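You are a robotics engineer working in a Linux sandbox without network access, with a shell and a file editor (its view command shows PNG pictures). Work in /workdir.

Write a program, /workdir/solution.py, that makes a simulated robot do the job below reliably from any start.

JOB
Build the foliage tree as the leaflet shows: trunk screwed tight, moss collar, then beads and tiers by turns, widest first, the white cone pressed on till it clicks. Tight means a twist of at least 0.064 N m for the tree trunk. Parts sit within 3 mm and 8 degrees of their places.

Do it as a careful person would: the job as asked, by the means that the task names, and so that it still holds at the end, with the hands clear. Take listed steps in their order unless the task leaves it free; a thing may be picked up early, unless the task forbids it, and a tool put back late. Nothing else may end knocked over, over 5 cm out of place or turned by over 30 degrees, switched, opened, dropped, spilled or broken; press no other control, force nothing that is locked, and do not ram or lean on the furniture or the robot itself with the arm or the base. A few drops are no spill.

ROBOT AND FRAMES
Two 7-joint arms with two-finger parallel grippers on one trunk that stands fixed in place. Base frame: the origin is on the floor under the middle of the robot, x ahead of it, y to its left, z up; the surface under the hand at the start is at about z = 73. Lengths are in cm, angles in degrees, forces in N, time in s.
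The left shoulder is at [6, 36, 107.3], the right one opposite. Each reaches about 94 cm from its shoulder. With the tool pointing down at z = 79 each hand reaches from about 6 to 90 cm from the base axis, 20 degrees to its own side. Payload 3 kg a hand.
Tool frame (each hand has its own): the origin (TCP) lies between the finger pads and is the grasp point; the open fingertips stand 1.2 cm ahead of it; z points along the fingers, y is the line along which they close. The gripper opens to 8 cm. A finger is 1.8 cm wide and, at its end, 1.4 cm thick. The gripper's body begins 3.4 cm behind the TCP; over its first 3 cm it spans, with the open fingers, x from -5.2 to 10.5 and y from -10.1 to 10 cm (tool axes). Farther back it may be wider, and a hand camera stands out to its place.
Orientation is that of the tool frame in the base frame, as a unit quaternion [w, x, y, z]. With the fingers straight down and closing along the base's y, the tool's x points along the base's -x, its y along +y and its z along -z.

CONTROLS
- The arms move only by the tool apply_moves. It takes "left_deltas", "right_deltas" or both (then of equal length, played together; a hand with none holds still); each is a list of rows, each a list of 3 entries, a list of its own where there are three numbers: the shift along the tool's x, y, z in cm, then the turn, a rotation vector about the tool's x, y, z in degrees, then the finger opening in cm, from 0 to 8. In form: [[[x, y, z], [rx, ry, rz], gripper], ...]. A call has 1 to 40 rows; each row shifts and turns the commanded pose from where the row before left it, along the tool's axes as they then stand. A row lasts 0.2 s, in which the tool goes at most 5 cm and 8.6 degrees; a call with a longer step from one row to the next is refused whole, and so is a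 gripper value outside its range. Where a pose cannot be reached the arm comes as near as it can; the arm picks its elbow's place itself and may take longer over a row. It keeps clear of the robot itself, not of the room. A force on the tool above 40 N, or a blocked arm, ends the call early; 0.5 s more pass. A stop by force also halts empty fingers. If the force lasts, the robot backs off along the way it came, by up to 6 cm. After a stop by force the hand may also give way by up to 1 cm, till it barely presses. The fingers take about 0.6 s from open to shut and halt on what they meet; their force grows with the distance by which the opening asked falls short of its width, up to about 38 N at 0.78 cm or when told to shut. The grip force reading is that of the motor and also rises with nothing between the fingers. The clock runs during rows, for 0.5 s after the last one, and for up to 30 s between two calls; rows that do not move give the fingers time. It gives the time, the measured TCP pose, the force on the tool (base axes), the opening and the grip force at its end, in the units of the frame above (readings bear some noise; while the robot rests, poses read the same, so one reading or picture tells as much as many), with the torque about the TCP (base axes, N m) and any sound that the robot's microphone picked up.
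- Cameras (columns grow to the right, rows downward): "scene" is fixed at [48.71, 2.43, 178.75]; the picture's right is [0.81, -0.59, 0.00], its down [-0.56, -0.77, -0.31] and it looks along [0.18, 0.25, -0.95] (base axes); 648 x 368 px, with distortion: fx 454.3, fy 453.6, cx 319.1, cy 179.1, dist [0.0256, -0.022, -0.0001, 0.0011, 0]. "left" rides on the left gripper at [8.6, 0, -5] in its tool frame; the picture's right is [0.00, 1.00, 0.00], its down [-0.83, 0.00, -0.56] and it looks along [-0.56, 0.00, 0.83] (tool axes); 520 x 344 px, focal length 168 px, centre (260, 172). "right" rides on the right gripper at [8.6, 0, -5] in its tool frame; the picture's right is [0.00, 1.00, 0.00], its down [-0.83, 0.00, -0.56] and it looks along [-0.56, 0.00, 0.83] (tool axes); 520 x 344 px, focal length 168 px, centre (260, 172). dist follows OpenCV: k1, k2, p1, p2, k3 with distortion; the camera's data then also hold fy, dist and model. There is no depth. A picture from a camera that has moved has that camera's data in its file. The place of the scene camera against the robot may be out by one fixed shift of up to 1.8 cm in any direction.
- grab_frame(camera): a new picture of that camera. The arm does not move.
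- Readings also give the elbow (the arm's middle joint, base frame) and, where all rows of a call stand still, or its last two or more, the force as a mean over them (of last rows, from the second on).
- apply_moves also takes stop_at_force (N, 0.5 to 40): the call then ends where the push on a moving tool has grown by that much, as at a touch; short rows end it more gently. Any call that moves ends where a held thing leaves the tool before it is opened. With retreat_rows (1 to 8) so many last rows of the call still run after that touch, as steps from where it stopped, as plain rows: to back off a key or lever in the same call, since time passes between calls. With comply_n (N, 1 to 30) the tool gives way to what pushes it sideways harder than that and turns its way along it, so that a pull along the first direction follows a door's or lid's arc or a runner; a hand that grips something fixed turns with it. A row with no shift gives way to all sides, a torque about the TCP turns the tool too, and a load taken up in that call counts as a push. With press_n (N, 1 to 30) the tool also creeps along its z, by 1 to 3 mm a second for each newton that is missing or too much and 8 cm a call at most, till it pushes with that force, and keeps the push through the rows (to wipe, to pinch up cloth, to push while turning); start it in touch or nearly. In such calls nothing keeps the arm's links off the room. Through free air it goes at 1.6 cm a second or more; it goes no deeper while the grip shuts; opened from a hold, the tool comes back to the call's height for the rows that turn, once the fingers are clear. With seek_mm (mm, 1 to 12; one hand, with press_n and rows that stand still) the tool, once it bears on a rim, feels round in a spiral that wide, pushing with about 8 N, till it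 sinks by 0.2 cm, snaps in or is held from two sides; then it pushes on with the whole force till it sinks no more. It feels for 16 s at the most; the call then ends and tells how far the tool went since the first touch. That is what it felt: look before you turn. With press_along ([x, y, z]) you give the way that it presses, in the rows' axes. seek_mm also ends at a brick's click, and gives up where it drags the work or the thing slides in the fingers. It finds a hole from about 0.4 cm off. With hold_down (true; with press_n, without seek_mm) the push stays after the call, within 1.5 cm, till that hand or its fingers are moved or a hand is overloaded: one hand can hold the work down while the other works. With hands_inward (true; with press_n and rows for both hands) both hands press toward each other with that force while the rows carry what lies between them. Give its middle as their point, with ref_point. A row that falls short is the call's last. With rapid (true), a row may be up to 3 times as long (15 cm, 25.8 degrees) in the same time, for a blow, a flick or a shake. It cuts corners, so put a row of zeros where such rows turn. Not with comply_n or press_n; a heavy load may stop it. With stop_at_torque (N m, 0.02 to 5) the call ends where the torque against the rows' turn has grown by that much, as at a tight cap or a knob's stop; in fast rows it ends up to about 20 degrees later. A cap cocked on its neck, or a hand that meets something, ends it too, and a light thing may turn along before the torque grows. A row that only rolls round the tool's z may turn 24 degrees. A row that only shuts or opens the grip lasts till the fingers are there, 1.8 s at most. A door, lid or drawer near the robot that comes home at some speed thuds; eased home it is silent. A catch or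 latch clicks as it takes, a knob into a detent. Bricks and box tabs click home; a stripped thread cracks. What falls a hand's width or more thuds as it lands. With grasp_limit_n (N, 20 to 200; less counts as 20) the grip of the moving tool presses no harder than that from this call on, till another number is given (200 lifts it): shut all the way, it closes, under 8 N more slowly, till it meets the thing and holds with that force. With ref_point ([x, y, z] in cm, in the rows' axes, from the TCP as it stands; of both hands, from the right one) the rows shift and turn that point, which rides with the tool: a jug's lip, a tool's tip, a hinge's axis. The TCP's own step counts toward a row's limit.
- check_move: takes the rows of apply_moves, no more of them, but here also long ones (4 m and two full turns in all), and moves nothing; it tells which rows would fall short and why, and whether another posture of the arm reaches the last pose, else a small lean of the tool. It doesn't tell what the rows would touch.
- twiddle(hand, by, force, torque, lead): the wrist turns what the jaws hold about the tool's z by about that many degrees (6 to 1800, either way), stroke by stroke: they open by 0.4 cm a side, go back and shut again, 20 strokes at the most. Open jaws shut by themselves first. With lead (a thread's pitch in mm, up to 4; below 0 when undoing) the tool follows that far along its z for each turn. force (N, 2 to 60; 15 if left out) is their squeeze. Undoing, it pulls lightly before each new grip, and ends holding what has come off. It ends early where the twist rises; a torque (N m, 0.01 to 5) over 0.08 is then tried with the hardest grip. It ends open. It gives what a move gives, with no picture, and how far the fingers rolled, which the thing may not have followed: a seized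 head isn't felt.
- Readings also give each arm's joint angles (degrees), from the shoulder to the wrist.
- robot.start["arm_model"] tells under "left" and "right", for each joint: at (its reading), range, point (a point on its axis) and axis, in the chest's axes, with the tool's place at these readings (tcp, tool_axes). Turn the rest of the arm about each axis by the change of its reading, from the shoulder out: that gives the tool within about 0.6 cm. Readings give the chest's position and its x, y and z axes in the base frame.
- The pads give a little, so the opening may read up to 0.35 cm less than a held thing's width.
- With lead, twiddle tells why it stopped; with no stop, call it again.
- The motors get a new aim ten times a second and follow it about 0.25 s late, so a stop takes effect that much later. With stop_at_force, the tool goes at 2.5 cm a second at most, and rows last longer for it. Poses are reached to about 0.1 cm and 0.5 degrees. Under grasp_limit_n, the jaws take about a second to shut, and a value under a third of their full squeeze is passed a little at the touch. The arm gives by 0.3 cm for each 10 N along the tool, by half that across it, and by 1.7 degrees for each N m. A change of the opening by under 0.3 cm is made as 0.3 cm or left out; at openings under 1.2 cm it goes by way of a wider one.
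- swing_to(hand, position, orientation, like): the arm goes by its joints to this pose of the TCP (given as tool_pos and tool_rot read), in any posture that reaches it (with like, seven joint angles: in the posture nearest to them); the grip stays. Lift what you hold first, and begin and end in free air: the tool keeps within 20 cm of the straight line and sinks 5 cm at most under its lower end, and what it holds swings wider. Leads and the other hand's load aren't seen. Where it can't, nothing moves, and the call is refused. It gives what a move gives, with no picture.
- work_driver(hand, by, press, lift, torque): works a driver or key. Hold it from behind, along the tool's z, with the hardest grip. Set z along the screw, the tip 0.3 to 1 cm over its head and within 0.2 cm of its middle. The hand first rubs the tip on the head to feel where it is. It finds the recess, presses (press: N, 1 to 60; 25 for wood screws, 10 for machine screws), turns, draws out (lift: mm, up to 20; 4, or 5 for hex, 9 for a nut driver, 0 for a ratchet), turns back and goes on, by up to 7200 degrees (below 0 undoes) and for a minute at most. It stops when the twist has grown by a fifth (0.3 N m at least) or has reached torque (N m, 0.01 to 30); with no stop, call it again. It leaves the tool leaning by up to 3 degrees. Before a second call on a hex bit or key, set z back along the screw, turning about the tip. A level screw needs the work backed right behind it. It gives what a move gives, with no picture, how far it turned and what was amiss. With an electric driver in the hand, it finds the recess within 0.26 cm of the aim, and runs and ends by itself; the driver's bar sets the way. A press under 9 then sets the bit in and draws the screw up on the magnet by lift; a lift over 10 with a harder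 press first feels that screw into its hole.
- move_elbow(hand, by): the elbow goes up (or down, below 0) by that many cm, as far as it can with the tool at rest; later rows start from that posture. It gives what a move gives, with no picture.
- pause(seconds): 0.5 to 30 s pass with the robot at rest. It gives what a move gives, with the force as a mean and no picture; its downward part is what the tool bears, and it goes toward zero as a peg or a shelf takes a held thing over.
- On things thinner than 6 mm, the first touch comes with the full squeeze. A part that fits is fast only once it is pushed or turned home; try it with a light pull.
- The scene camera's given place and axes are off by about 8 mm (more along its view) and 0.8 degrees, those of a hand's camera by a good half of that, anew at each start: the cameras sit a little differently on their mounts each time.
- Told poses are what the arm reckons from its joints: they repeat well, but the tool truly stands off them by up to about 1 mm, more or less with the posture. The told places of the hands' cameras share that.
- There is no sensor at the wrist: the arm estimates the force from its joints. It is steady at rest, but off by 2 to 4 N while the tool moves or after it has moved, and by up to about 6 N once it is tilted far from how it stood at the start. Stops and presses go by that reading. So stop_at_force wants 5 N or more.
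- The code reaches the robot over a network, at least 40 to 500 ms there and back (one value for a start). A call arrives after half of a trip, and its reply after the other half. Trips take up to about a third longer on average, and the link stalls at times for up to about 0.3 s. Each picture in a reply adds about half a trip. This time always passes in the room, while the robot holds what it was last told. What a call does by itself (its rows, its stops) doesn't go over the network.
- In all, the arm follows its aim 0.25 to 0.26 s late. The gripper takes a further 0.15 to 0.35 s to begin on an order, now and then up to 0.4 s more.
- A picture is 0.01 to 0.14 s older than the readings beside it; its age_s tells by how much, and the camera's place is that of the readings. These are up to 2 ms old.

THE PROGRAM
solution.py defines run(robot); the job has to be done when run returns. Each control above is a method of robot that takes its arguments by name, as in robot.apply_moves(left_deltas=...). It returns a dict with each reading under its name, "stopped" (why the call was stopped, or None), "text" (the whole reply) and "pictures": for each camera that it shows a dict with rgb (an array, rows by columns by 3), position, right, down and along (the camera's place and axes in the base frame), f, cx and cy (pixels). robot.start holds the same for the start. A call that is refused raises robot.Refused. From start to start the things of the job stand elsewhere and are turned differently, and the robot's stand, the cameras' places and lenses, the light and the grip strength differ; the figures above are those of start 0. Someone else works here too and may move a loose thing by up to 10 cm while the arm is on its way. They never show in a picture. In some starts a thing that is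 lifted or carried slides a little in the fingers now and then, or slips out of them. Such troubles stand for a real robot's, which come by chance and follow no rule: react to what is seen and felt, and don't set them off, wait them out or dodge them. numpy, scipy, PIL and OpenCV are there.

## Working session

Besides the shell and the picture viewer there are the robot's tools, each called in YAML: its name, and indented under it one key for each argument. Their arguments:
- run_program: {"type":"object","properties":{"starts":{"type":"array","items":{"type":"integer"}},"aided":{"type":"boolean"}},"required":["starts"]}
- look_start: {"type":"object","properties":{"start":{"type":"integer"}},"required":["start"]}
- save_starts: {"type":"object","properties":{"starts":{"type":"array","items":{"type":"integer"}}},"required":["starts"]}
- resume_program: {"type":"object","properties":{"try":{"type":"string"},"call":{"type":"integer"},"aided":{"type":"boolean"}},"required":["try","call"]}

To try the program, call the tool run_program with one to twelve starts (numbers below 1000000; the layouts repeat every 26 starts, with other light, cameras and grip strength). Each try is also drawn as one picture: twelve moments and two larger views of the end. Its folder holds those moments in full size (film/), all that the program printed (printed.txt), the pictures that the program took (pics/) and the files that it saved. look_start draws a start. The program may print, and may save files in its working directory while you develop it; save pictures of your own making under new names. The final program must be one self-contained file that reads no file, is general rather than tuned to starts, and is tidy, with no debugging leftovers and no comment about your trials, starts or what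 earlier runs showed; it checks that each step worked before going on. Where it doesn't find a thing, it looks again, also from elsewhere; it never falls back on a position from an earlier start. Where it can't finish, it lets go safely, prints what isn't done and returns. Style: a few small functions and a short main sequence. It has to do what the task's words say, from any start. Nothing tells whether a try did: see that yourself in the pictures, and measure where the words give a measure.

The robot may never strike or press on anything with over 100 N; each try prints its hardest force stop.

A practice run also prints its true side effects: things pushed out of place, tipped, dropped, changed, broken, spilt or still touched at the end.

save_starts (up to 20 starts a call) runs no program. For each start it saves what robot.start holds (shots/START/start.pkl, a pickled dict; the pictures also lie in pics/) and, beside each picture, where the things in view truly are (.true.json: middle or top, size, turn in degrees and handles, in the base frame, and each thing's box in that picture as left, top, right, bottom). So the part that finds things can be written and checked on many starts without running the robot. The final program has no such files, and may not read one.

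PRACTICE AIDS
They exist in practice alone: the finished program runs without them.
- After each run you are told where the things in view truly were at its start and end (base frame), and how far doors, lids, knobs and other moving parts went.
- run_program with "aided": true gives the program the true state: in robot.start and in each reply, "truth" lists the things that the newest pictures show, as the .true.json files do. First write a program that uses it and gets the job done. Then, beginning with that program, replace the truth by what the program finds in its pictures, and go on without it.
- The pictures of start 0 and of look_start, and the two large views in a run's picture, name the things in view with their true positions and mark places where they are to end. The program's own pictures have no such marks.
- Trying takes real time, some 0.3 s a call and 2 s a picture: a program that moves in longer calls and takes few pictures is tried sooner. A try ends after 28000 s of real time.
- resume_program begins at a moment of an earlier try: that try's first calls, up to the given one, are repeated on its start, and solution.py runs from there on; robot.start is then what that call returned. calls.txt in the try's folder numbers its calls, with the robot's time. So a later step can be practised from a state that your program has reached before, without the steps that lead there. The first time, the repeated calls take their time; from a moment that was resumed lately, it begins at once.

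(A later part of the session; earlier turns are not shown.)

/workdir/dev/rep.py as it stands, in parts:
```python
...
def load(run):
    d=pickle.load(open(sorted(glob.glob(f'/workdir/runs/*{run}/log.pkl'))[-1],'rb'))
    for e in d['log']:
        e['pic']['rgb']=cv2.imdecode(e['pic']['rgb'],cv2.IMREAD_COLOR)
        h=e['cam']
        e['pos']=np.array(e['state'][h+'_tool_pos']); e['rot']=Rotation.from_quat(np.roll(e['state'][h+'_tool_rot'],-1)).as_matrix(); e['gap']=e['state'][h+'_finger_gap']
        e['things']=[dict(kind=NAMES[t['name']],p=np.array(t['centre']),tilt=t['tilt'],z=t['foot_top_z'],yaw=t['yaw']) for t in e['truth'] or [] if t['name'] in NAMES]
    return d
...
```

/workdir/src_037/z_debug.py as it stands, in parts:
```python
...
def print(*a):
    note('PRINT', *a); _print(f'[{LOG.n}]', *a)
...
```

```bash
cd /workdir && cat src/d_job.py
```

```text
# ------------------------------------------------------------------------------------------------------------ looking


class Bench:
    """What is known of the board, the tree and the loose parts, and the looks that find it out."""

    high = property(lambda self: self.floor + 29)
    shoulder = property(lambda self: self.floor + BASE.height + SHOULDER)
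    pin = property(lambda self: self.floor + BASE.height + TRUNK.height)
    seat = property(lambda self: self.tree(self.done + 1)[-1])
    edges = property(lambda self: np.c_[self.ahead, np.cross(UP, self.ahead)])

    def __init__(self, robot):
        self.robot, self.arm, self.idle = robot, Arm(robot, "left"), Arm(robot, "right")
        self.done, self.setbacks, self.calibrated = 0, 0, False  # parts on the tree; setbacks in a row
        self.home, self.ahead = None, LEVEL[0]  # the working arm's shoulder; the way across the board
        self.floor, self.wall = TABLE + BOARD, np.array([0, 0, 0, 99])  # the board's level; the leaflet's plane
        self.middle = self.half = self.wood = self.base = None
        self.views, self.loose, self.holder = [], [], []

    def tree(self, count):
        """The base and the first 'count' parts at their places."""
        parts, level = [Part.at(BASE, np.r_[self.base, self.floor])], self.floor + BASE.height
        for kind in ORDER[:count]:
            parts.append(Part.at(kind, np.r_[self.base, level]))
            level += kind.height * (kind is not TRUNK)
        return parts

    def others(self, part=None):
        return [other for other in self.loose if other is not part] + self.tree(self.done)

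    def room(self, things):
        return self.holder + columns(things), self.floor, self.wall

    def plan(self, places, rots, cost, opening, things):
        return self.arm.plan(np.broadcast_to(places, (len(rots), 3)), rots, cost, self.high, opening, self.room(things))

    def margin(self, points):
        """How far inside the board's edge the points lie."""
        return np.min(self.half - np.abs((points - self.middle) @ self.edges), -1)

    def resting(self, kind, place, axis=UP):
        """A part that stands or lies on the board, or on the table beside it."""
        rise = kind.rest + kind.height / 2 if axis[2] else kind.radius
        return Part.about(kind, np.r_[place[:2], self.floor - BOARD * (self.margin(place) < 0) + rise], axis)

    def laid_flat(self, part):
        return self.resting(part.kind, part.middle, UP if part.stands else compass(bearing(part.axis)))

    def nearest(self, part):
        """The gap between a loose part and the nearest other thing, and the way from there to the part."""
        things = np.array(self.holder + columns(self.others(part)))
        gaps = (apart(np.array(columns([part]))[:, None], things) - things[:, 2]).min(0) - part.kind.radius
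        return gaps.min(), compass(bearing(part.foot[:2] - things[gaps.argmin(), :2]))

    def leans(self, part):
        """Whether a loose part may rest on some other thing."""
        return not part.stands if part.kind is TRUNK else self.nearest(part)[0] < 0.2

    def change_hands(self):
        self.arm.park(self.high)
        self.arm, self.idle = self.idle, self.arm

    def look_down(self, aim):
        rots = attitude(YAWS, 30)
        stances = self.plan(np.r_[aim[:2], self.high] - 14 * self.ahead, rots, -8 * rots[:, :, 2] @ self.ahead, 8, [])
        require(self.arm.swing(stances, self.high), "the arm can't get to where it would look from")
        return self.arm.look()

    def look_closely(self, point):
        """Two views of a point, from its left and right and from as low as the things allow."""
        things = [part.padded(1.2, 1.2) for part in self.loose] + self.tree(self.done)
        for rise, lean in product(range(0, 24, 4), (15, 35)):
            rots = attitude(YAWS, lean)
            cost = -8 * rots[:, :, 2] @ self.ahead
            sweep = [self.plan(point + rise * UP + rots @ [0, side, -4], rots, cost, 8, things) for side in (-4, 0, 4)]
            sweep = [[stance for stance in stances if stance.room > 1.5] for stances in sweep]
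            clear = set.intersection(*({stance.index for stance in stances} for stances in sweep))
            stance = self.arm.swing((stance for stance in sweep[0] if stance.index in clear), self.high)
            if stance:
                return [self.arm.look_from(stance.pos + side * stance.rot[:, 1], stance.rot) for side in (0, 8)]
        raise OutOfReach("the arm can't get to where it would look from")

    def find_board(self):
        """Seek the board to either side, till the nearer arm sees it from over its middle. The leaflet is behind it."""
        for aim in 76 * compass(np.array([20, -20, 45, -45])):
            for _ in range(4):
                if apart(aim, self.idle.shoulder) < apart(aim, self.arm.shoulder) - 3:
                    self.change_hands()
                patch = wood_patch(self.look_down(aim), chart(aim, (40, 60), self.floor))
                if not patch:
                    break
                corners, self.wood = patch
                short, long = sorted(np.diff(corners[:3], axis=0), key=np.linalg.norm)
                middle, self.ahead = np.r_[corners.mean(0), 0], np.r_[unit(short) * np.sign(short[0]), 0]
                if apart(aim, middle) < 4:
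                    self.middle, self.half = middle, np.linalg.norm([short, long], axis=1) / 2
                    self.home = self.arm.shoulder
                    normal, foot = 0.45 * UP - 0.89 * self.ahead, middle + (self.half[0] + 2) * self.ahead
                    self.wall = np.r_[normal, -normal @ (foot + (self.floor - 1) * UP)]
                    return
                aim = middle
        raise Setback("the board is not in sight")

    def spot(self, kind, levels, hidden=(), near=None, **shape):
        """The likeliest place for a thing of this kind in the overhead views, and its likeness there."""
        views = [view.without(hidden, self.floor) for view in self.views]
        grid = chart(self.middle, np.abs(self.edges[:2]) @ self.half + 12, self.floor)
        score = np.mean([likeness(views, kind, grid + level * UP, **shape) for level in levels], 0)
        ground = kind._replace(colours={"table", "wood", "gold"} - set(kind.colours))
        score = np.where(self.margin(grid) > 0, score, np.minimum(score, -likeness(views, ground, grid, **shape)) - 0.1)
        rivals = [other for other in self.loose if (other.kind in TIERS) == (kind in TIERS)]
        score -= sum(apart(grid, other.foot) < other.kind.radius + 0.7 for other in rivals)
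        score -= (grid @ self.wall[:3] + self.wall[3] < 1) | (near is not None and apart(grid, near) > 11)
        return grid.reshape(-1, 3)[score.argmax()], score.max()

    def survey(self, sighted):
        """Look over the whole board, after a setback from elsewhere, for the parts that are still loose."""
        shift, spread = ((0, 0.55), (3, 0.4), (-4, 0.7))[self.setbacks % 3]
        middle, along = self.middle + shift * self.ahead, spread * self.half[1] * self.edges[:, 1]
        self.views, self.loose = [self.look_down(middle + side * along) for side in (0, 1, -1)], []
        for view in self.views:
            view.name_colours(self.wood)
        if not sighted:
            self.find_base()
        if not self.done:
            self.find_trunk()
        hidden = columns(self.others()) + self.holder
        for kind in sorted(ORDER[max(1, self.done):], key=lambda kind: (kind is BEAD, -kind.radius)):
            foot, score = self.spot(kind, [1.2 if kind in TIERS else 0.7], hidden)
            if score > (0.45 if kind is BEAD else 0.2 if kind is CONE and self.margin(foot) > 0 else 0.32):
                self.loose.append(self.resting(kind, foot))
                if kind in TIERS or kind is CONE:  # a tier's bore and the cone can look like beads
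                    hidden += [(*foot[:2], 0.8, self.floor + 2)] if kind in TIERS else columns(self.loose[-1:])
            elif kind not in TIERS:
                self.find_stray(kind)

    def find_base(self):
        crown, level = (CROWN, 6.5) if TIERS[0] in ORDER[:self.done] else (BASE, 3.7)
        foot, score = self.spot(crown, [level], near=self.base)
        require(score > 0.4, "the tree's base is not in sight")
        if not self.done or apart(foot, self.base) > 2.5:
            self.base = foot[:2]
            require(not self.done, "the tree has been moved")

    def find_trunk(self):
        """The trunk stands in its holder or on the base, or else it lies somewhere."""
        foot = self.spot(TRUNK, range(5, 15))[0]
        on_base = apart(foot, self.base) < BASE.radius
        trunk, score = fit(self.views, Part.at(TRUNK, foot + on_base * (BASE.height + 0.3) * UP), 1.5 * LEVEL)
        if score < 0.55:
            heading, middle, _ = best((heading, *self.spot(TRUNK, [1, 2.5], span=7, heading=heading))
                                      for heading in range(0, 180, 10))
            lying = Part.about(TRUNK, middle + 2 * UP, compass(heading))
            trunk, score = best([(trunk, score), fit(self.views, lying, 1.5 * np.eye(3), 0.3)])
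        require(score > 0.4, "the trunk is not in sight")
        if trunk.stands and not self.holder:
            self.holder = [(*foot[:2], 3, self.floor + HOLDER)]
        self.loose.append(trunk)

    def find_stray(self, kind):
        """Seek a small part on top of other things, the cone also by its white end. Colour can't tell on the holder."""
        if self.holder and self.done and self.setbacks % 4 == 2:
            x, y, _, top = self.holder[0]
            self.loose.append(Part.at(kind, np.array([x, y, top])))
            return
        known = self.tree(self.done)[1:2] + [part for part in self.loose if part.kind in (kind, TRUNK, CONE)]
        look, levels = kind, np.arange(0, self.seat.foot[2] - self.floor + 1.5)
        if kind is CONE and self.setbacks % 2:
            look, levels = kind._replace(colours=("grey",)), levels[:3]
        hidden = columns(known) + self.holder
        level, foot, score = best((z, *self.spot(look, [z], hidden, self.base if z > 3 else None)) for z in levels)
        if score > 0.3:
            self.loose.append(Part.at(kind, foot + (level - 0.7) * UP))

    def odd_poses(self, views, part, flat):
        """Fits of a part that does not simply stand on the board: lying, raised or, a tier, aslant."""
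        kind, guesses = part.kind, [part, Part(part.kind, part.ends + UP if part.stands else part.ends[::-1])]
        if part.stands and kind in (BEAD, CONE):
            axes = compass(bearing(self.home - part.foot) + np.arange(-75, 90 if kind is BEAD else 270, 30))
            guesses += [Part.at(kind, part.foot + kind.radius * UP - back * axis, axis)
                        for axis, back in product(axes, np.arange(0.6, kind.height, 2.3))]
        fits = [fit(views, guess, np.diag([1, 1, 1.6]), 0.35 * (not guess.stands)) for guess in guesses]
        if kind in TIERS and not flat:
            slope = self.nearest(part)[1] / kind.radius
            guesses = [Part.at(kind, part.foot + rise * UP, unit(UP + rise * slope)) for rise in np.arange(0, 3.3, 0.8)]
            fits += [fit(views, guess, np.diag([2.2, 2.2, 0.4])) for guess in guesses]
        return [(each, score) for each, score in fits if each.middle[2] > self.laid_flat(each).middle[2] - 0.5]

    def examine(self, part):
        """Single out a loose part, and see from close by how it stands or lies."""
        kind, flat, self.loose = part.kind, not self.leans(part), [other for other in self.loose if other is not part]
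        top = part.ends[1] + 3 * UP * (kind in TIERS and not flat) if part.stands else part.middle + 6 * UP
        views = self.look_closely(top)
        found, score = fit(views, part, 1.2 * LEVEL, profile=TIP if kind is TRUNK and flat else None)
        fits = [(found, score + 0.03 * flat)]
        if not flat or score < 0.55 and kind is not TRUNK:
            fits += self.odd_poses(views, part, flat)
        found, score = best((each, score + 0.05 * (each.stands and kind is BEAD)) for each, score in fits)
        require(score > (0.53 if kind in TIERS else 0.42), f"the {kind.name} has gone from its place")
        off_level = np.abs(self.laid_flat(found).ends - found.ends)[:, 2].max()
        return self.laid_flat(found) if off_level < (0.7 if flat else 0.4) else found

    def calibrate(self):
        """Feel the board's level beside the collar, and find the camera's mount from views of it from two sides."""
        arm, collar, views = self.arm, next((part for part in self.loose if part.kind is COLLAR), None), []
        require(collar, "the moss collar is not in sight")
        things = [part.padded(5) if part.kind is TRUNK else part for part in self.others(collar)]
        collar = fit(self.views, collar, [*(1.5 * LEVEL), 3 * UP])[0]
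        places, rots, _ = grips(collar)
        stances = self.plan(places, rots, 3 * np.abs(rots[:, 2, 0]), 8, things)
        for _ in range(2):
            stance = arm.swing(stances, self.high)
            require(stance, "there is no room to look round the moss collar")
            for side, rise in ((0, 16), (-5, 7), (5, 7), (0, 3)):
                views.append(arm.look_from(stance.pos + side * stance.rot[:, 1] + rise * UP, stance.rot))
            stances = [opposite for opposite in stances if opposite.rot[:, 1] @ stance.rot[:, 1] < -0.9]
        require(arm.feel(5, step=0.15), "the fingers did not find the board")
        arm.rest()
        floor = arm.pos[2] - tip_drop(arm.rot)
        arm.rise(arm.pos[2] + 5)
        mount, worst = solve_mount(views, Part.at(COLLAR, np.r_[collar.foot[:2], floor]), arm.mount)
        require(worst < 6, "the views of the moss collar disagree")
        arm.mount, self.floor, self.holder, self.calibrated = mount, floor, [], True

    def sight_trunk(self, views):
        """Measure where the trunk stands. False if it isn't about where it was."""
        profile = ((0.76, 13.4),) + TIP[1:] if self.seat.foot[2] > self.shoulder - 3 else TIP
        tip, score = best(fit(views, self.tree(1)[1], reach * LEVEL, profile=profile) for reach in (1.2, 2.5))
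        if score > 0.57:
            self.base = tip.foot[:2]
        return score > 0.57

    def inspect(self):
        """Look at the tree, and count the next part as done if it is home. False if the tree isn't where it was."""
        cone = ORDER[self.done] is CONE
        views = self.look_closely(np.r_[self.base, self.pin + 4 * cone])
        sighted = cone and is_home(views, self.seat, self.wood) or self.sight_trunk(views)
        if sighted and is_home(views, self.seat, self.wood) and (self.arm.snapped or not cone):
            self.done += 1
        return sighted


# ----------------------------------------------------------------------------------------------------------- handling

AROUND = np.r_[[0 * UP], 0.16 * compass(np.arange(0, 360, 60)), 0.32 * compass(np.arange(0, 360, 40))]


class Handler(Bench):
< truncated lines 250-265 >
... rot
        return self.plan(goal.foot - rots @ held.foot, rots, np.zeros(len(rots)), held.kind.width + 1.2, things)

    def approaches(self, part, things, tried=()):
        """The stances in which the part can be gripped among the things; those like the ones tried come late."""
        places, rots, cost = grips(part)
        cost += sum(1.5 * np.prod(np.sum(rots * rot, 1), 1) ** 4 for rot in tried)
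        return self.plan(places, rots, cost, part.kind.width + 1.6, [other.short_of(part) for other in things])

    def choose(self, part, goal, things):
        """The stances in which to take the part so that it can be brought to its goal."""
        serves = {}
        for stance in self.approaches(part, self.others(), self.tried):
            held = part.in_tool(stance.pos, stance.rot)
            hold = tuple(held.ends.round(1).ravel())
            if hold not in serves:
                serves[hold] = self.deliveries(held, stance.rot, goal, things)
            if serves[hold]:
                yield stance

    def take(self, part, goal, things):
        """Look at the part once more from just above it, and grip it. False if no grip would get it to its goal."""
        arm, kind, tall = self.arm, part.kind, part.kind is TRUNK and part.stands
        stance = arm.swing(self.choose(part, goal, things), self.high)
        if not stance:
            return False
        self.tried.append(stance.rot)
        view = arm.look_from(stance.pos + (7 if tall else 4.5) * UP, stance.rot)
        found, score = fit([view], part, 0.8 * LEVEL, profile=TIP if tall else None)
        require(score > 0.42, f"the {kind.name} has gone from its place")
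        pos, arm.opening = stance.pos + found.foot - part.foot, kind.width + 1.6
        arm.settle(pos + (3 if tall else 1.2) * UP, stance.rot)
        arm.feel(arm.pos[2] - pos[2], step=0.3)
        require(arm.pos[2] - pos[2] < 0.8, f"the fingers landed on something by the {kind.name}")
        self.seize(found)
        self.source, self.tried = found, []
        return True

    def seize(self, part):
        """Shut the fingers on the part, which brings it to the middle between them."""
        arm = self.arm
        arm.grip(0)
        require(-0.6 < arm.gap - part.kind.width < 0.3, f"the fingers missed the {part.kind.name}")
        self.taken, self.held = arm.rot, Part(part.kind, part.in_tool(arm.pos, arm.rot).ends * [1, 0, 1])

    def carry(self, goal, level, things):
        """Bring the held part's foot to a level over its goal."""
        stance = self.arm.swing(self.deliveries(self.held, self.taken, goal, things), self.high)
        require(stance, f"the {goal.kind.name} can't be brought to its place")
        self.arm.settle(np.r_[goal.foot[:2], level], stance.rot, self.held.foot)

    def glide(self, goal):
        """Carry the held part low to over its goal, so that it can't fall far. False if no way is clear."""
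        arm, room = self.arm, self.room([part.padded(2, 2) for part in self.others()])
        stances = self.deliveries(self.held, self.taken, goal, self.others())
        stances.sort(key=lambda stance: -np.sum(stance.rot * arm.rot))
        for rise, stance in product((5, 10, 15), stances[:24]):
            pos = stance.pos + rise * UP
            if pos[2] > arm.pos[2] + 3 and stance.room > 2 and arm.has_way(pos, stance.rot, room):
                arm.rise(pos[2])
                arm.go(pos, stance.rot, force=20)
                return True
        return False

    def touch_off(self, level, side, lift):
        """Feel for a known level that far to one side, to learn how far the held part has slid in the fingers."""
        arm = self.arm
        arm.settle(arm.pos + side * arm.rot[:, 1], arm.rot)
        touched = arm.feel(self.load.foot[2] - level + 0.7, step=0.2)
        require(touched and self.holding, f"the {self.held.kind.name} finds no footing")
        arm.rest()
        self.held = Part(self.held.kind, self.held.ends - (self.load.foot[2] - level) * arm.rot[2])
        arm.go(arm.pos + lift * UP)

    def lower(self, goal, rim):
        """Lower the held part from over a rim toward its goal, feeling round till it is well past the rim."""
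        rot, level = turning(self.load.axis, goal.axis) @ self.arm.rot, rim + 0.6
        for offset in AROUND:
            self.arm.settle(np.r_[goal.foot[:2], level] + offset, rot, self.held.foot)
            self.arm.feel(level - goal.foot[2], step=0.2)
            require(self.holding, f"the {goal.kind.name} slipped out")
            if self.load.foot[2] < max(goal.foot[2] + 0.7, rim - 1.8):
                return
            level = self.load.foot[2] + 0.4
        raise Setback(f"the {goal.kind.name} does not go on")

    def release(self):
        """Let go, rise clear and open wide."""
        self.arm.grip(self.held.kind.width + 1.4 if self.held else max(self.arm.opening, self.arm.gap + 1.4))
        self.held = None
        self.arm.move(np.r_[self.arm.pos[:2], min(self.high, self.arm.pos[2] + 6)])
        self.arm.opening = 8

    def set_down(self, goal):
        """Put the held part on the board, or the trunk into its holder."""
        level = goal.foot[2]
        if goal.kind not in (BEAD, CONE) or not self.glide(goal):
            self.carry(goal, level + HOLDER + 1.5, self.others())
        if any(apart(goal.foot, np.array(holder)) < 1 for holder in self.holder):
            self.lower(Part(goal.kind, goal.ends + UP), level + HOLDER + 0.5)
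        self.arm.feel(self.load.foot[2] - level + (2 if goal.kind is TRUNK else -0.05))
        self.release()

    def recover(self):
        """Put back what the hand still holds, and get it free."""
        with suppress(Setback, self.robot.Refused):
            if self.holding:
                self.set_down(self.source)
        if self.holding:
            self.arm.feel(self.arm.pos[2] - self.floor, step=0.5)
        self.release()

    def free_places(self, part):
        """Clear places on the board: first roomy ones near the working arm, last those behind the tree."""
        grid = chart(self.middle, (50, 50), self.floor)[::6, ::6].reshape(-1, 3)
        grid = grid[(self.margin(grid) > 4.3) & (apart(grid, self.base) > 18.3)]
        things = np.array(self.holder + columns(self.others()))
        room = (apart(grid[:, None], things) - things[:, 2]).min(1)
        behind = (grid[:, :2] - self.base) @ self.ahead[:2] > 8
        cost = (apart(grid, self.home) + 0.3 * apart(grid, part.foot) + 30 * behind
                - 2 * self.margin(grid).clip(0, 9) - 20 * room.clip(0, 5.3))
        return [grid[i] for i in np.argsort(cost) if room[i] > max(part.kind.radius + 1, 3.8)]

    def relocate(self, part):
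        """Move a part to where it is easy to take. A lying trunk is stood up, a smaller part turned toward the arm."""
        for place in self.free_places(part)[::3]:
            axis = UP if part.stands or part.kind is TRUNK else compass(bearing(self.home - place))
            goal = self.resting(part.kind, place, axis)
            if self.take(part, goal, self.others()):
                self.set_down(goal)
                self.placed.append(place)
                return
        raise OutOfReach(f"the {part.kind.name} is out of the hand's reach")

    def make_way(self, part):
        """For a part that the hand can't get at: move its neighbour aside, or have the other arm bring it."""
        body = np.array(columns([part]))
        near = [other for other in self.loose if apart(body, other.middle).min() < other.kind.radius + 4]
        if near and self.setbacks % 2 == 0:
            self.loose.append(part)
            self.relocate(self.examine(near[self.setbacks // 2 % len(near)]))
            return
        self.change_hands()
        try:
            self.relocate(self.examine(part))
        finally:
            self.recover()
            self.change_hands()

    def cramped(self, due):
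        """A part, besides the one due, that can be taken now but hardly once the tree has grown; or None."""
        parts = [part for part in self.loose if part.kind is not TRUNK and part is not due]
        for part in reversed(parts):
            if any(apart(part.foot, place) < 1.5 for place in self.placed):
                continue
            grown = self.tree(max(i for i, kind in enumerate(ORDER) if kind is part.kind))
            later = self.approaches(part, [other for other in parts if other is not part] + grown)
            awkward = not later or later[0].room <= 2 or part.kind not in TIERS and self.leans(part)
            if awkward and self.approaches(part, self.others(part)):
                return part
        return None


# ----------------------------------------------------------------------------------------------------------- building


class Job(Handler):
    """The steps of the work."""

    def __init__(self, robot):
        super().__init__(robot)
        self.rounds, self.fumbled = 0, False  # rounds since the tree last grew; whether a part may be on the tip

    def advance(self):
        """Check the last step, look over the board and do the next thing."""
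        if self.middle is None:
            self.find_board()
        if self.done and self.fumbled:
            self.free_tip()
        sighted = self.done > 0 and self.inspect()
        if self.done == len(ORDER):
            return
        self.survey(sighted)
        if not self.calibrated:
            self.calibrate()
            return
        part = self.next_part()
        if part.stands and self.setbacks < 4 and self.rounds < 12 and (cramped := self.cramped(part)):
            self.relocate(self.examine(cramped))
        elif part.kind is TRUNK and part.stands and apart(part.foot, self.base) < 0.8:
            self.screw_trunk()
        else:
            self.fetch(part)

    def next_part(self):
        """Of the parts that could come next, the one most in the way; after many setbacks, the others in turn."""
        kind = ORDER[self.done]
        parts = [part for part in self.loose if part.kind is kind]
        parts.sort(key=lambda part: (not self.leans(part), apart(part.foot, self.base)))
        self.fumbled = not parts
        require(parts, f"the {kind.name} is not in sight")
        return parts[max(0, self.setbacks - 4) % len(parts)]

    def fetch(self, part):
        """Take the part and put it on, or else get it to a better place."""
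        kind, level = part.kind, self.seat.foot[2]
        level = level if kind in (TRUNK, CONE) else max(level + 0.2, self.pin - 3.9 - kind.tips)
        try:
            part, goal = self.examine(part), Part.at(kind, np.r_[self.base, level])
            things = [other for other in self.others() if other.kind is not TRUNK]
            if self.leans(part) or not self.take(part, goal, things):
                self.relocate(part)
                return
        except OutOfReach:
            self.make_way(part)
            return
        self.fumbled = True
        (self.stand_trunk if kind is TRUNK else self.mount_part)(goal, things)
        self.fumbled = False
        self.release()

    def stand_trunk(self, goal, things):
        """Stand the trunk on the base's stud."""
        arm, top = self.arm, self.floor + BASE.height
        self.carry(goal, top + STUD + 2, things)
        self.touch_off(top, 3, STUD + 0.8)
        view = arm.look()
        trunk, score = fit([view], self.load, tilt=0.07, pivot=0.83, profile=FOOT)
        require(score > 0.4, "the trunk sits badly in the fingers")
        base, score = fit([view], self.tree(0)[0], 1.2 * LEVEL)
        require(score > 0.33, "the base has gone from its place")
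        self.held = trunk.in_tool(arm.pos, arm.rot)
        self.lower(Part.at(TRUNK, np.r_[base.foot[:2], goal.foot[2]]), top + STUD)
        require(self.load.foot[2] > top + 0.22, "the trunk has missed the stud")

    def straddle(self, level, opening, turn=0):
        """Bring the fingers straight down round the trunk's tip, to have their ends at that level."""
        pos, rots = np.r_[self.base, level + 1.2], attitude(YAWS, 0)
        stances = self.plan(pos, rots, -3 * np.abs(rots[:, :, 1] @ compass(turn + 90)), opening, self.tree(0))
        stance = self.arm.swing(stances, self.high)
        require(stance, "the trunk is out of the hand's reach")
        self.arm.opening = opening
        self.arm.settle(pos + 4.5 * UP, stance.rot)
        self.arm.feel(4.5, step=0.3)

    def screw_trunk(self):
        views = self.look_closely(np.r_[self.base, self.pin + 0.4])
        require(self.sight_trunk(views), "the trunk is not standing on the base")
        self.straddle(self.shoulder - 2.2, 6)
        turn = dict(hand=self.arm.side, by=1800, force=15, torque=0.11, lead=1.25)
        stopped = next(filter(None, (self.arm.call("twiddle", **turn) for _ in range(4))), "")
        self.release()
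        require("torque asked" in stopped, "the trunk does not get tight")
        self.done, self.fumbled = 1, False

    def mount_part(self, goal, things):
        """Thread a ring onto the trunk, to slide home from there, or put the cone on."""
        self.carry(goal, self.pin + 2, things)
        self.touch_off(self.pin, 0.85 if goal.kind is CONE else 1.1, 0.6)
        self.arm.snapped = False
        self.lower(goal, self.pin)
        if goal.kind is CONE:
            self.press_cone()

    def press_cone(self):
        for force in (25, 35):
            if not self.arm.snapped:
                self.arm.feel(1.2, step=0.1, force=force)
        require(self.arm.snapped, "the cone does not click")

    def free_tip(self):
        """Pinch at the tip from two sides: a fallen ring that is caught there is put back, the cone pressed on."""
        kind, self.fumbled = ORDER[self.done], False
        level = np.clip(self.seat.ends[1, 2] + 0.2, self.shoulder - 0.8, self.shoulder + 0.7)
        for turn in (0, 90):
            self.straddle(level, kind.width + 2.4, turn)
            self.arm.grip(kind.width - 0.7)
            if self.arm.gap > kind.width - 0.45:
                self.seize(Part.at(kind, np.r_[self.base, self.arm.pos[2] - 1.2 - kind.tips]))
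                if kind is CONE:
                    self.press_cone()
                    self.release()
                else:
                    self.recover()
                return
            self.release()


def run(robot):
    job, complaint = Job(robot), "no headway"
    job.idle.park(job.high)
    while job.done < len(ORDER) and job.rounds < 30:
        done = job.done
        try:
            job.advance()
            job.setbacks = 0
        except (Setback, robot.Refused) as trouble:
            complaint, job.setbacks = str(trouble), job.setbacks + 1
            print("Setback:", complaint)
            job.recover()
        job.rounds = 0 if job.done > done else job.rounds + 1
    job.arm.park(job.high + 4)
    left = ", ".join(kind.name for kind in ORDER[job.done:])
    print(f"Not done ({complaint}): {left}." if left else "The tree is built.")
```

View /workdir/pics/v.png

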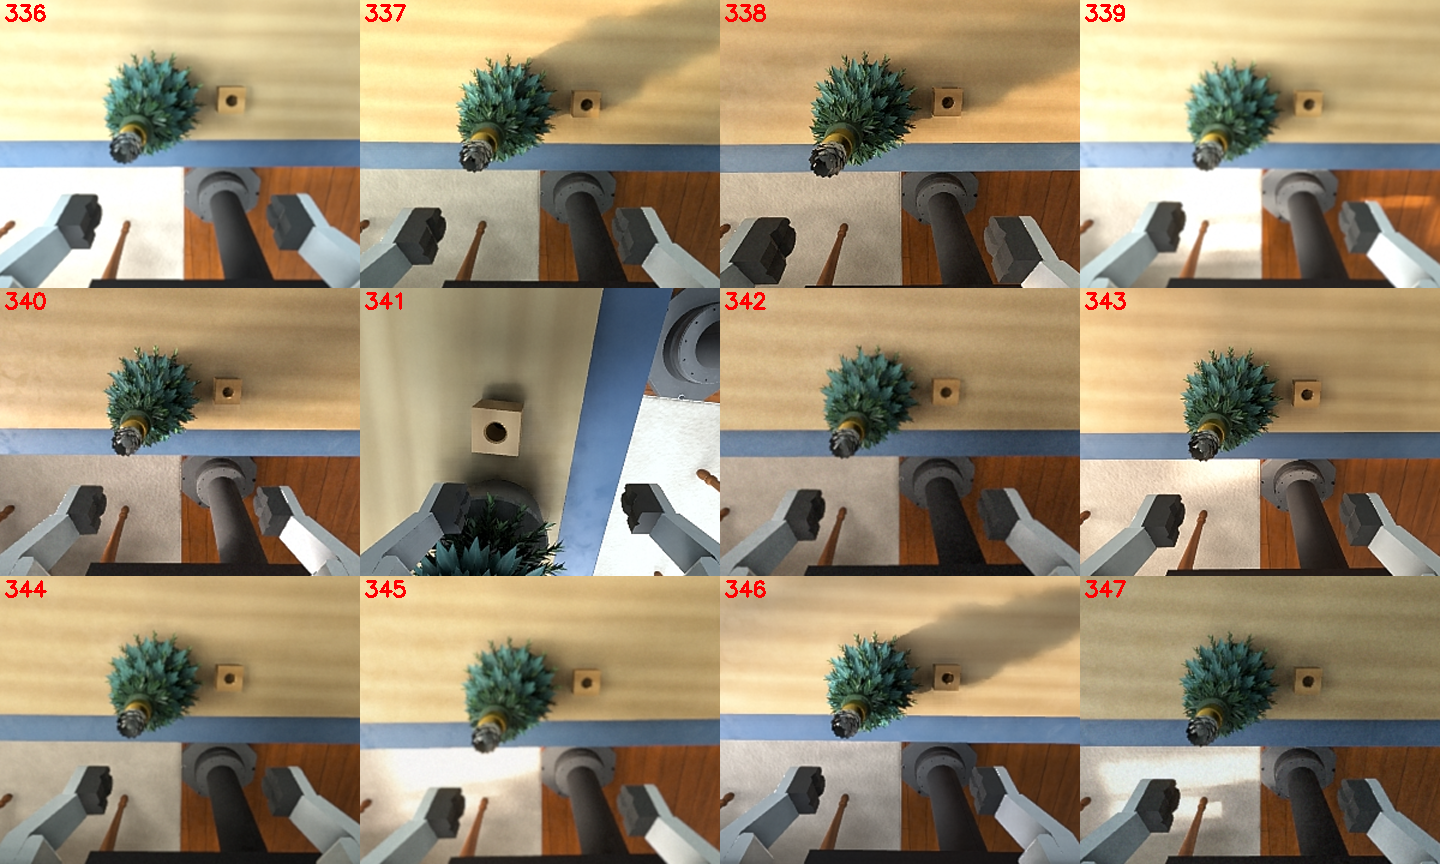

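```bash
cd /workdir && ls runs/038_start341 | head; head -5 runs/038_start341/calls.txt; wc -l runs/038_start341/calls.txt; cat dev/near.py; sed -n 248,268p src/d_job.py
```

```text
calls.txt
film
film.png
pics
printed.txt
solution.py
1 1.3 s apply_moves
2 5.0 s apply_moves
3 9.3 s swing_to
4 10.4 s pause
5 10.4 s grab_frame
1878 runs/038_start341/calls.txt
"""near.py RUNDIR x y z from to [n]: crops of the hand pictures round a point."""
import glob,cv2,json,numpy as np,os,sys
d=glob.glob(f'/workdir/runs/*{sys.argv[1]}')[-1]; P=np.array(list(map(float,sys.argv[2:5]))); a,b=int(sys.argv[5]),int(sys.argv[6]); n=int(sys.argv[7]) if len(sys.argv)>7 else 12
half=float(os.environ.get('H',9)); far=float(os.environ.get('FAR',26))
num=lambda f:int(os.path.basename(f).split('_')[0]); ims=[]; last=None
for f in sorted(glob.glob(d+'/pics/*_left.png')+glob.glob(d+'/pics/*_right.png'),key=num):
    if not a<=num(f)<=b: continue
    c=json.load(open(f[:-4]+'.json')); p=P-c['position']; z=p@c['along']
    if z<2 or np.linalg.norm(p)>far or c['position']==last: continue
    u,v=260+168*(p@c['right'])/z,172+168*(p@c['down'])/z
    if not(20<u<500 and 20<v<300): continue
    last=c['position']; r=168*half/z; im=cv2.imread(f)
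    im=cv2.warpAffine(im,np.array([[180/r,0,180-180*u/r],[0,180/r,180-180*v/r]]),(360,360),flags=cv2.INTER_CUBIC); cv2.putText(im,os.path.basename(f)[:-4],(4,20),0,.6,(0,0,255),2); ims.append(im)
print(len(ims)); ims=[ims[int(i)] for i in np.linspace(0,len(ims)-1,min(n,len(ims)))]; ims+=[ims[0]*0]*(-len(ims)%4)
cv2.imwrite('/workdir/pics/v.png',np.vstack([np.hstack(ims[i:i+4]) for i in range(0,len(ims),4)]))

class Handler(Bench):
    """Taking, carrying and setting down parts."""

    load = property(lambda self: Part(self.held.kind, self.arm.pos + self.held.ends @ self.arm.rot.T))
    holding = property(lambda self: self.held is not None and self.arm.gap > 0.6 * self.held.kind.width)

    def __init__(self, robot):
        super().__init__(robot)
        self.held = self.source = self.taken = None  # the part in the tool frame; where it was; the tool's axes then
        self.tried, self.placed = [], []  # the tool's axes in grips that failed; where parts were set aside

    def deliveries(self, held, rot, goal, things):
        """The stances that bring a part, taken with the tool axes rot, to its goal."""
        heading, axis, yaws = bearing(rot @ held.axis), UP, YAWS
        if not goal.stands:
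            axis, yaws = compass(heading), bearing(goal.axis) - heading + np.array([-20, 0, 20])
        rots = Rotation.from_rotvec(np.outer(yaws, UP), degrees=True).as_matrix() @ turning(rot @ held.axis, axis) @ rot
        return self.plan(goal.foot - rots @ held.foot, rots, np.zeros(len(rots)), held.kind.width + 1.2, things)

    def approaches(self, part, things, tried=()):
```

```bash
cd /workdir && cat src/c_motion.py
```

```text
# ------------------------------------------------------------------------------------------------------------- motion

# Balls that cover the arm. Forearm: along it from the wrist, sideways, radius. Hand: tool x, y, z, radius.
FOREARM = np.array([(0, 0, 5.6), (0, 4, 5.6), (0, 7.5, 5.6), (-5, 9.5, 3.5), (-9, 9, 3.5), (-13, 8.5, 3.5),
                    (-18, 5, 5), (-22, 0, 6), (-28, 0, 6), (-34, 0, 6)], float)
HAND = np.array([(0, 0, -24.5, 4.8), (0, 0, -20.7, 5), (0, 0, -16, 4.8), (0, 0, -13.5, 4.8), (0, 6.5, -13.5, 2.5),
                 (9.6, 0, -6.6, 2.2), (6, 0, -8.2, 1.5)]
                + [(0, y, z, r) for y in (-8, -5, -2, 2, 5, 8) for z, r in ((-5.7, 2.6), (-8, 3.2))])
YAWS = np.arange(-180, 180, 12.0)

# One of several tool poses offered: which, the room it leaves, the pose, and the joint angles high above it.
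Stance = namedtuple("Stance", "index room pos rot posture")


def attitude(yaw, lean):
    """Tool axes for fingers down, the camera on the side yaw + 180, the hand leaning away from the camera's side."""
    angles = np.stack(np.broadcast_arrays(yaw, lean), -1)
    return Rotation.from_euler("ZY", angles, degrees=True).as_matrix() @ np.diag([-1.0, 1.0, -1.0])


def tip_drop(rot):
    """How far the lowest edge of the fingertips lies under the TCP."""
    return 1.2 * np.abs(rot[..., 2, 2]) + 0.9 * np.abs(rot[..., 2, 0])


def grips(part):
    """The TCP places and tool axes that hold the part, and a cost for each."""
    kind = part.kind
    if part.stands:
        choices, sink, up = (YAWS, np.arange(-20, 41, 10), [kind.tips]), 0, part.axis
    else:
        along, sink, up = np.arange(kind.tips + 1.4, kind.tips / 3, -1.5), min(kind.radius - 0.2, 0.8), UP
        choices = bearing(part.axis) + np.array([0, 180]), np.arange(-30, 51, 10), along
    yaw, lean, along = (each.ravel() for each in np.meshgrid(*choices))
    places = part.foot + np.outer(along, part.axis) + np.outer(tip_drop(attitude(yaw, lean)) - sink, up)
    rots = turning(UP, up) @ attitude(yaw, lean)
    return places, rots, 0.025 * np.abs(lean - (0 if kind is TRUNK else 15)) - 0.05 * along + 12 * np.abs(rots[:, 2, 1])


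class Arm:
    """One arm: its readings, its kinematics and its moves in the base frame."""

    pos = property(lambda self: np.array(self.state[self.side + "_tool_pos"]))
    rot = property(lambda self: Rotation.from_quat(np.roll(self.state[self.side + "_tool_rot"], -1)).as_matrix())
    gap = property(lambda self: self.state[self.side + "_finger_gap"])
    joints = property(lambda self: np.array(self.state[self.side + "_joint angles"]))

    def __init__(self, robot, side):
        self.robot, self.side, self.state, self.opening, self.snapped = robot, side, robot.start, 8.0, False
        model, camera = robot.start["arm_model"][side], robot.start["pictures"][side]
        chest, axes = np.array(robot.start["chest position"]), np.array(robot.start["chest axes"])
        self.pivots, self.tcp0 = np.array(model["point"]) @ axes + chest, np.array(model["tcp"]) @ axes + chest
        self.axes0, self.rot0 = np.array(model["axis"]) @ axes, (np.array(model["tool_axes"]) @ axes).T
        self.joints0, self.limits = np.array(model["at"]), np.array(model["range"])
        self.shoulder = self.pivots[1]
        turn = Rotation.from_matrix(self.rot.T @ np.transpose([camera[axis] for axis in ("right", "down", "along")]))
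        self.mount = np.r_[(camera["position"] - self.pos) @ self.rot, turn.as_rotvec()]

    def forward(self, joints):
        """Joint pivots and axes, TCP and tool axes for many postures."""
        rot, shift, pivots, axes = np.tile(np.eye(3), (len(joints), 1, 1)), 0.0, [], []
        for pivot, axis, angle in zip(self.pivots, self.axes0, np.radians(joints - self.joints0).T):
            pivots.append(rot @ pivot + shift)
            axes.append(rot @ axis)
            rot = rot @ Rotation.from_rotvec(angle[:, None] * axis).as_matrix()
            shift = pivots[-1] - rot @ pivot
        return np.stack(pivots, 1), np.stack(axes, 1), rot @ self.tcp0 + shift, rot @ self.rot0

    def inverse(self, pos, rot, joints):
        """Postures near 'joints' for many poses, and how far each stays from the joint limits."""
        joints, mid = joints.copy(), self.limits[6].mean()
        for _ in range(16):
            pivots, axes, at, turned = self.forward(joints)
            miss = np.c_[(pos - at) / 20, Rotation.from_matrix(rot @ turned.swapaxes(1, 2)).as_rotvec()]
            jac = np.concatenate([np.cross(axes, at[:, None] - pivots) / 20, axes], 2)
            step = (jac @ np.linalg.solve(jac.swapaxes(1, 2) @ jac + 0.002 * np.eye(6), miss[..., None]))[..., 0]
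            joints += np.degrees(step / np.maximum(1, 2 * np.abs(step).max(1, keepdims=True)))
            joints[:, 3] = joints[:, 3].clip(30, 170)
            joints[:, 6] = (joints[:, 6] - mid + 180) % 360 - 180 + mid
        spare = np.minimum(joints - self.limits[:, 0], self.limits[:, 1] - joints).min(1)
        spare = np.minimum(spare, 1.5 * (joints[:, 3] - 33))
        return joints, np.where(np.linalg.norm(miss, axis=1) < 0.005, spare, -99)

    def clearance(self, joints, opening, things, floor, wall):
        """The least gap between the arm and the things (as columns), the floor and the wall (a plane)."""
        pivots, axes, pos, rot = self.forward(joints)
        along = axes[:, 4] * np.sign(np.sum(axes[:, 4] * (pivots[:, 4] - pivots[:, 3]), 1))[:, None]
        fingers = [(0, s * (opening / 2 + y), z, r) for s in (-1, 1) for y, z, r in ((0.7, 0, 1), (1.6, -2.2, 1.2))]
        hand, things = np.r_[HAND, fingers], np.array(things or [(0, 0, 0, 0)])
        balls = np.concatenate([pivots[:, None, 4] + FOREARM[:, :2] @ np.stack([along, -axes[:, 5]], 1),
                                pos[:, None] + hand[:, :3] @ rot.swapaxes(1, 2)], 1)
        out, over = apart(balls[:, :, None], things) - things[:, 2], balls[:, :, None, 2] - things[:, 3]
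        gap = (np.hypot(out.clip(0), over.clip(0)) + np.maximum(out, over).clip(None, 0)).min(2)
        gap[:, :-4] = np.minimum(gap[:, :-4], balls[:, :-4, 2] - floor + 1)
        gap = np.minimum(gap, balls @ wall[:3] + wall[3]) - np.r_[FOREARM[:, 2], hand[:, 3]]
        return np.minimum(gap[:, :-4].min(1), 1 + 3 * gap[:, -4:].min(1))  # the fingers need less room

    def plan(self, places, rots, cost, high, opening, room):
        """The tool poses that the arm can come down to from the level 'high', as stances, best first."""
        index, elbow = np.repeat(np.arange(len(rots)), 3), np.tile([-35, 0, 35], len(rots))
        pos, rot, sense = places[index], rots[index], self.axes0[0, 2]
        heading, seed = bearing((pos - self.shoulder).T), np.tile([0.0, 45, 0, 90, 0, 40, 0], (len(index), 1))
        seed[:, 0], seed[:, 2] = sense * heading - 0.7 * elbow, elbow
        seed[:, 6] = sense * (heading + 90 - bearing(rot[:, :, 1].T))
        low, spare_low = self.inverse(pos, rot, seed)
        above, spare = self.inverse(np.c_[pos[:, :2], np.full(len(pos), high)], rot, low)
        spare, gap = np.minimum(spare, spare_low), self.clearance(low, opening, *room)
        score = (np.minimum(gap, 3) + 0.1 * np.minimum(gap, 5) + 0.04 * np.minimum(spare, 25) - cost[index]
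                 - 0.008 * np.abs(low[:, 2]) - 0.001 * np.abs(above - self.joints).max(1))
        return [Stance(index[i], gap[i], pos[i], rot[i], above[i])
                for i in np.argsort(-score) if spare[i] > 8 and gap[i] > 0.4]

    def has_way(self, pos, rot, room):
        """Whether the tool, once at the level of a pose, can go straight to it."""
        rots = Slerp([0, 15], Rotation.from_matrix([self.rot, rot]))(range(16)).as_matrix()
        joints, spare = self.inverse(np.linspace([*self.pos[:2], pos[2]], pos, 16), rots, np.tile(self.joints, (16, 1)))
        smooth = np.abs(np.diff(joints, axis=0)).max() < 20
        return smooth and spare.min() > 10 and self.clearance(joints, self.gap, *room).min() > 1

    def call(self, control, **arguments):
        """Use one of the robot's controls. Returns why it stopped, or None."""
        self.state = getattr(self.robot, control)(**arguments)
        self.snapped |= "snap" in self.state["text"]
        return self.state["stopped"]

    def rows(self, rows, **options):
        return self.call("apply_moves", **{self.side + "_deltas": rows}, **options)

    def move(self, pos, rot=None, step=3.5, **options):
        """Go straight to a pose, 'step' cm a row. Returns why it stopped short, or None."""
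        start, shift = self.rot, pos - self.pos
        turn = Rotation.from_matrix(start.T @ (start if rot is None else rot)).as_rotvec()
        n = int(max(1, np.ceil(np.linalg.norm(shift) / step), np.ceil(np.degrees(np.linalg.norm(turn)) / 7)))
        rows = [[((start @ Rotation.from_rotvec(turn * i / n).as_matrix()).T @ shift / n).tolist(),
                 np.degrees(turn / n).tolist(), float(self.opening)] for i in range(n)]
        return next(filter(None, (self.rows(rows[i:i + 40], **options) for i in range(0, n, 40))), None)

    def go(self, pos, rot=None, force=12):
        """A move among the things, which ends at any touch."""
        require(not self.move(pos, rot, stop_at_force=force), self.state["stopped"])

    def rise(self, level):
        require(self.pos[2] > level - 1 or not self.move(np.r_[self.pos[:2], level]), self.state["stopped"])

    def feel(self, drop, step=0.25, force=6):
        """Go down slowly till the hand or its load touches."""
        return self.move(self.pos - drop * UP, step=step, stop_at_force=force)

    def rest(self):
        self.call("pause", seconds=0.5)

    def settle(self, pos, rot, point=(0, 0, 0)):
        """Bring a point of the tool to pos as exactly as the arm can."""
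        for turn in (rot, None):
            self.go(pos - (self.rot if turn is None else turn) @ point, turn)
            self.rest()
            if apart(self.pos + self.rot @ point, pos) < 0.07:
                break

    def swing(self, stances, high):
        """Go, at the level 'high', to over the first stance that there is a way to. Returns that stance, or None."""
        for stance in islice(stances, 20):
            self.rise(high)
            quaternion = np.roll(Rotation.from_matrix(stance.rot).as_quat(), 1)
            with suppress(self.robot.Refused):
                stopped = self.call("swing_to", hand=self.side, position=np.r_[stance.pos[:2], high].tolist(),
                                    orientation=quaternion.tolist(), like=stance.posture.tolist())
                require(not stopped, stopped)
                return stance
        return None

    def park(self, high):
        """Rise to the level 'high' and draw back toward the shoulder."""
        self.move(np.r_[self.pos[:2], max(high, self.pos[2])])
        self.move(self.shoulder + [38, np.copysign(6, self.shoulder[1]), 1])

    def grip(self, opening):
        self.opening = min(opening, 8)
        self.rows([[[0, 0, 0], [0, 0, 0], float(self.opening)]])

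    def look(self):
        self.rest()
        return View(self.robot.grab_frame(camera=self.side)["pictures"][self.side], self.pos, self.rot, self.mount)

    def look_from(self, pos, rot):
        self.go(pos, rot)
        return self.look()
```

```bash
cd /workdir && awk '$2>1640 && $2<2080' runs/038_start341/calls.txt | awk '{printf "%s:%s:%s ", $1,$2,substr($4,1,5)} END{print ""}'; ls runs/038_start341/film; python - <<'E'
import glob,json,os,numpy as np
num=lambda f:int(os.path.basename(f).split('_')[0])
last=None
for f in sorted(glob.glob('/workdir/runs/038_start341/pics/*_right.json')+glob.glob('/workdir/runs/038_start341/pics/*_left.json'),key=num):
    n=num(f)
    if 800<=n<=1000:
        c=json.load(open(f))
        if c['position']!=last: print(os.path.basename(f),np.round(c['position'],1))
        last=c['position']
E
```

```text
803:1641.8:apply 804:1642.9:pause 805:1644.5:apply 806:1646.2:apply 807:1648.4:apply 808:1650.5:swing 809:1654.1:apply 810:1655.2:pause 811:1656.0:apply 812:1657.1:pause 813:1658.1:apply 814:1659.2:pause 815:1660.0:apply 816:1661.1:pause 817:1664.2:apply 818:1665.3:pause 819:1666.1:apply 820:1667.2:apply 821:1668.3:pause 822:1671.9:apply 823:1673.0:apply 824:1674.0:apply 825:1675.1:apply 826:1676.1:swing 827:1679.0:apply 828:1680.1:pause 829:1680.2:grab_ 830:1684.1:apply 831:1685.2:pause 832:1685.3:grab_ 833:1686.4:apply 834:1687.7:swing 835:1688.8:pause 836:1688.9:grab_ 837:1690.5:swing 838:1691.6:pause 839:1691.7:grab_ 840:1694.1:swing 841:1695.2:pause 842:1695.3:grab_ 843:1697.8:swing 844:1706.8:apply 845:1707.8:pause 846:1707.9:grab_ 847:1711.8:apply 848:1712.9:pause 849:1713.0:grab_ 850:1715.7:apply 851:1716.8:swing 852:1726.6:apply 853:1727.7:pause 854:1727.8:grab_ 855:1729.8:apply 856:1730.9:pause 857:1732.5:apply 858:1733.7:apply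 859:1736.3:apply 860:1737.4:apply 861:1738.2:apply 862:1740.5:swing 863:1743.6:apply 864:1744.7:pause 865:1745.5:apply 866:1746.6:pause 867:1750.2:apply 868:1751.4:apply 869:1752.4:apply 870:1753.5:apply 871:1754.9:apply 872:1757.7:swing 873:1760.1:apply 874:1761.2:pause 875:1764.8:apply 876:1766.0:apply 877:1767.1:apply 878:1768.1:apply 879:1769.5:apply 880:1772.3:swing 881:1773.7:apply 882:1774.8:pause 883:1774.8:grab_ 884:1778.7:apply 885:1779.7:pause 886:1779.8:grab_ 887:1780.8:apply 888:1782.1:swing 889:1783.2:pause 890:1783.3:grab_ 891:1784.6:swing 892:1785.7:pause 893:1785.8:grab_ 894:1788.3:swing 895:1789.4:pause 896:1789.5:grab_ 897:1793.2:swing 898:1802.5:apply 899:1803.5:pause 900:1803.6:grab_ 901:1807.5:apply 902:1808.5:pause 903:1808.6:grab_ 904:1810.9:apply 905:1811.8:apply 906:1813.3:apply 907:1815.6:swing 908:1817.0:apply 909:1818.0:pause 910:1818.1:grab_ 911:1822.0:apply 912:1823.1:pause 913:1823.2:grab_ 914:1824.1:apply 915:1825.8:swing 916:1826.9:pause 917:1827.0:grab_ 918:1829.5:swing 919:1830.6:pause 920:1830.7:grab_ 921:1833.6:swing 922:1834.7:pause 923:1834.8:grab_ 924:1841.5:swing 925:1849.3:apply 926:1850.4:pause 927:1850.5:grab_ 928:1854.3:apply 929:1855.4:pause 930:1855.5:grab_ 931:1857.8:apply 932:1858.8:apply 933:1860.3:apply 934:1867.5:swing 935:1868.8:apply 936:1869.9:pause 937:1870.0:grab_ 938:1873.8:apply 939:1874.9:pause 940:1875.0:grab_ 941:1875.9:apply 942:1877.3:swing 943:1878.4:pause 944:1878.5:grab_ 945:1880.7:swing 946:1881.8:pause 947:1881.9:grab_ 948:1884.9:swing 949:1886.0:pause 950:1886.2:grab_ 951:1888.4:swing 952:1896.3:apply 953:1897.3:pause 954:1897.5:grab_ 955:1901.3:apply 956:1902.4:pause 957:1902.5:grab_ 958:1909.3:apply 959:1911.5:apply 960:1915.5:swing 961:1924.1:apply 962:1925.2:pause 963:1925.3:grab_ 964:1929.2:apply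 965:1930.3:pause 966:1930.4:grab_ 967:1935.0:apply 968:1936.0:apply 969:1937.4:apply 970:1941.8:apply 971:1942.8:apply 972:1943.8:apply 973:1946.1:swing 974:1947.4:apply 975:1948.5:pause 976:1948.6:grab_ 977:1952.6:apply 978:1953.7:pause 979:1953.8:grab_ 980:1954.9:apply 981:1957.0:swing 982:1958.1:pause 983:1958.2:grab_ 984:1959.5:swing 985:1960.6:pause 986:1960.7:grab_ 987:1962.4:swing 988:1963.5:pause 989:1963.6:grab_ 990:1965.4:apply 991:1966.2:apply 992:1968.0:swing 993:1970.5:apply 994:1971.5:pause 995:1975.1:apply 996:1976.5:apply 997:1977.7:apply 998:1978.7:apply 999:1980.0:apply 1000:1982.7:swing 1001:1985.2:apply 1002:1986.2:pause 1003:1989.8:apply 1004:1991.2:apply 1005:1992.4:apply 1006:1993.4:apply 1007:1994.8:apply 1008:1997.6:swing 1009:1998.9:apply 1010:2000.0:pause 1011:2000.1:grab_ 1012:2004.0:apply 1013:2005.1:pause 1014:2005.2:grab_ 1015:2006.1:apply 1016:2007.7:swing 1017:2008.8:pause 1018:2008.8:grab_ 1019:2010.6:swing 1020:2011.7:pause 1021:2011.8:grab_ 1022:2014.7:swing 1023:2015.8:pause 1024:2015.9:grab_ 1025:2023.0:swing 1026:2027.5:apply 1027:2028.5:pause 1028:2028.7:grab_ 1029:2032.5:apply 1030:2033.6:pause 1031:2033.7:grab_ 1032:2051.7:apply 1033:2053.9:apply 1034:2058.8:swing 1035:2061.4:apply 1036:2062.5:pause 1037:2062.6:grab_ 1038:2066.4:apply 1039:2067.5:pause 1040:2067.6:grab_ 1041:2073.8:apply 1042:2074.8:apply 1043:2075.6:apply 
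00_0s.png
01_78s.png
02_156s.png
03_333s.png
04_533s.png
05_986s.png
06_1216s.png
07_1657s.png
08_2052s.png
09_2818s.png
10_3293s.png
11_3652s.png
802_left.json [72.3 65.8 86.4]
805_left.json [75.6 58.6 86.3]
810_left.json [69.3 67.5 86.6]
836_left.json [ 73.8  31.5 104.3]
839_left.json [ 73.7  23.5 104.3]
843_left.json [ 67.2  27.4 111.8]
846_left.json [ 67.2  50.6 111.9]
849_left.json [ 67.1   5.1 111.8]
853_left.json [74.7 55.2 87.4]
856_left.json [76.4 47.3 87.3]
861_left.json [76.9 51.8 88.2]
889_left.json [ 73.6  31.5 104.4]
892_left.json [ 73.7  23.4 104.3]
896_left.json [ 67.2  27.3 111.8]
899_left.json [ 67.2  50.6 111.8]
902_left.json [ 67.1   5.2 111.9]
906_left.json [70.8 -3.2 89.3]
909_left.json [ 70.6 -11.2  89.4]
914_left.json [71.1 -9.2 88. ]
944_left.json [ 73.7  31.3 108.3]
947_left.json [ 73.8  23.4 108.3]
951_left.json [ 70.2  27.3 111.9]
954_left.json [ 70.1  44.5 111.8]
957_left.json [ 70.1  11.3 111.8]
961_left.json [68.1 72.9 90.7]
964_left.json [71.3 65.6 90.6]
971_left.json [ 73.7  31.4 108.4]
974_left.json [ 73.7  23.5 108.4]
978_left.json [ 63.2  27.4 111.9]
981_left.json [ 63.   57.6 111.8]
984_left.json [ 63.1  -0.9 111.8]
989_left.json [72.5 10.4 92.3]
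992_left.json [64.7  9.3 92.3]
999_left.json [ 73.7  31.4 108.4]
```

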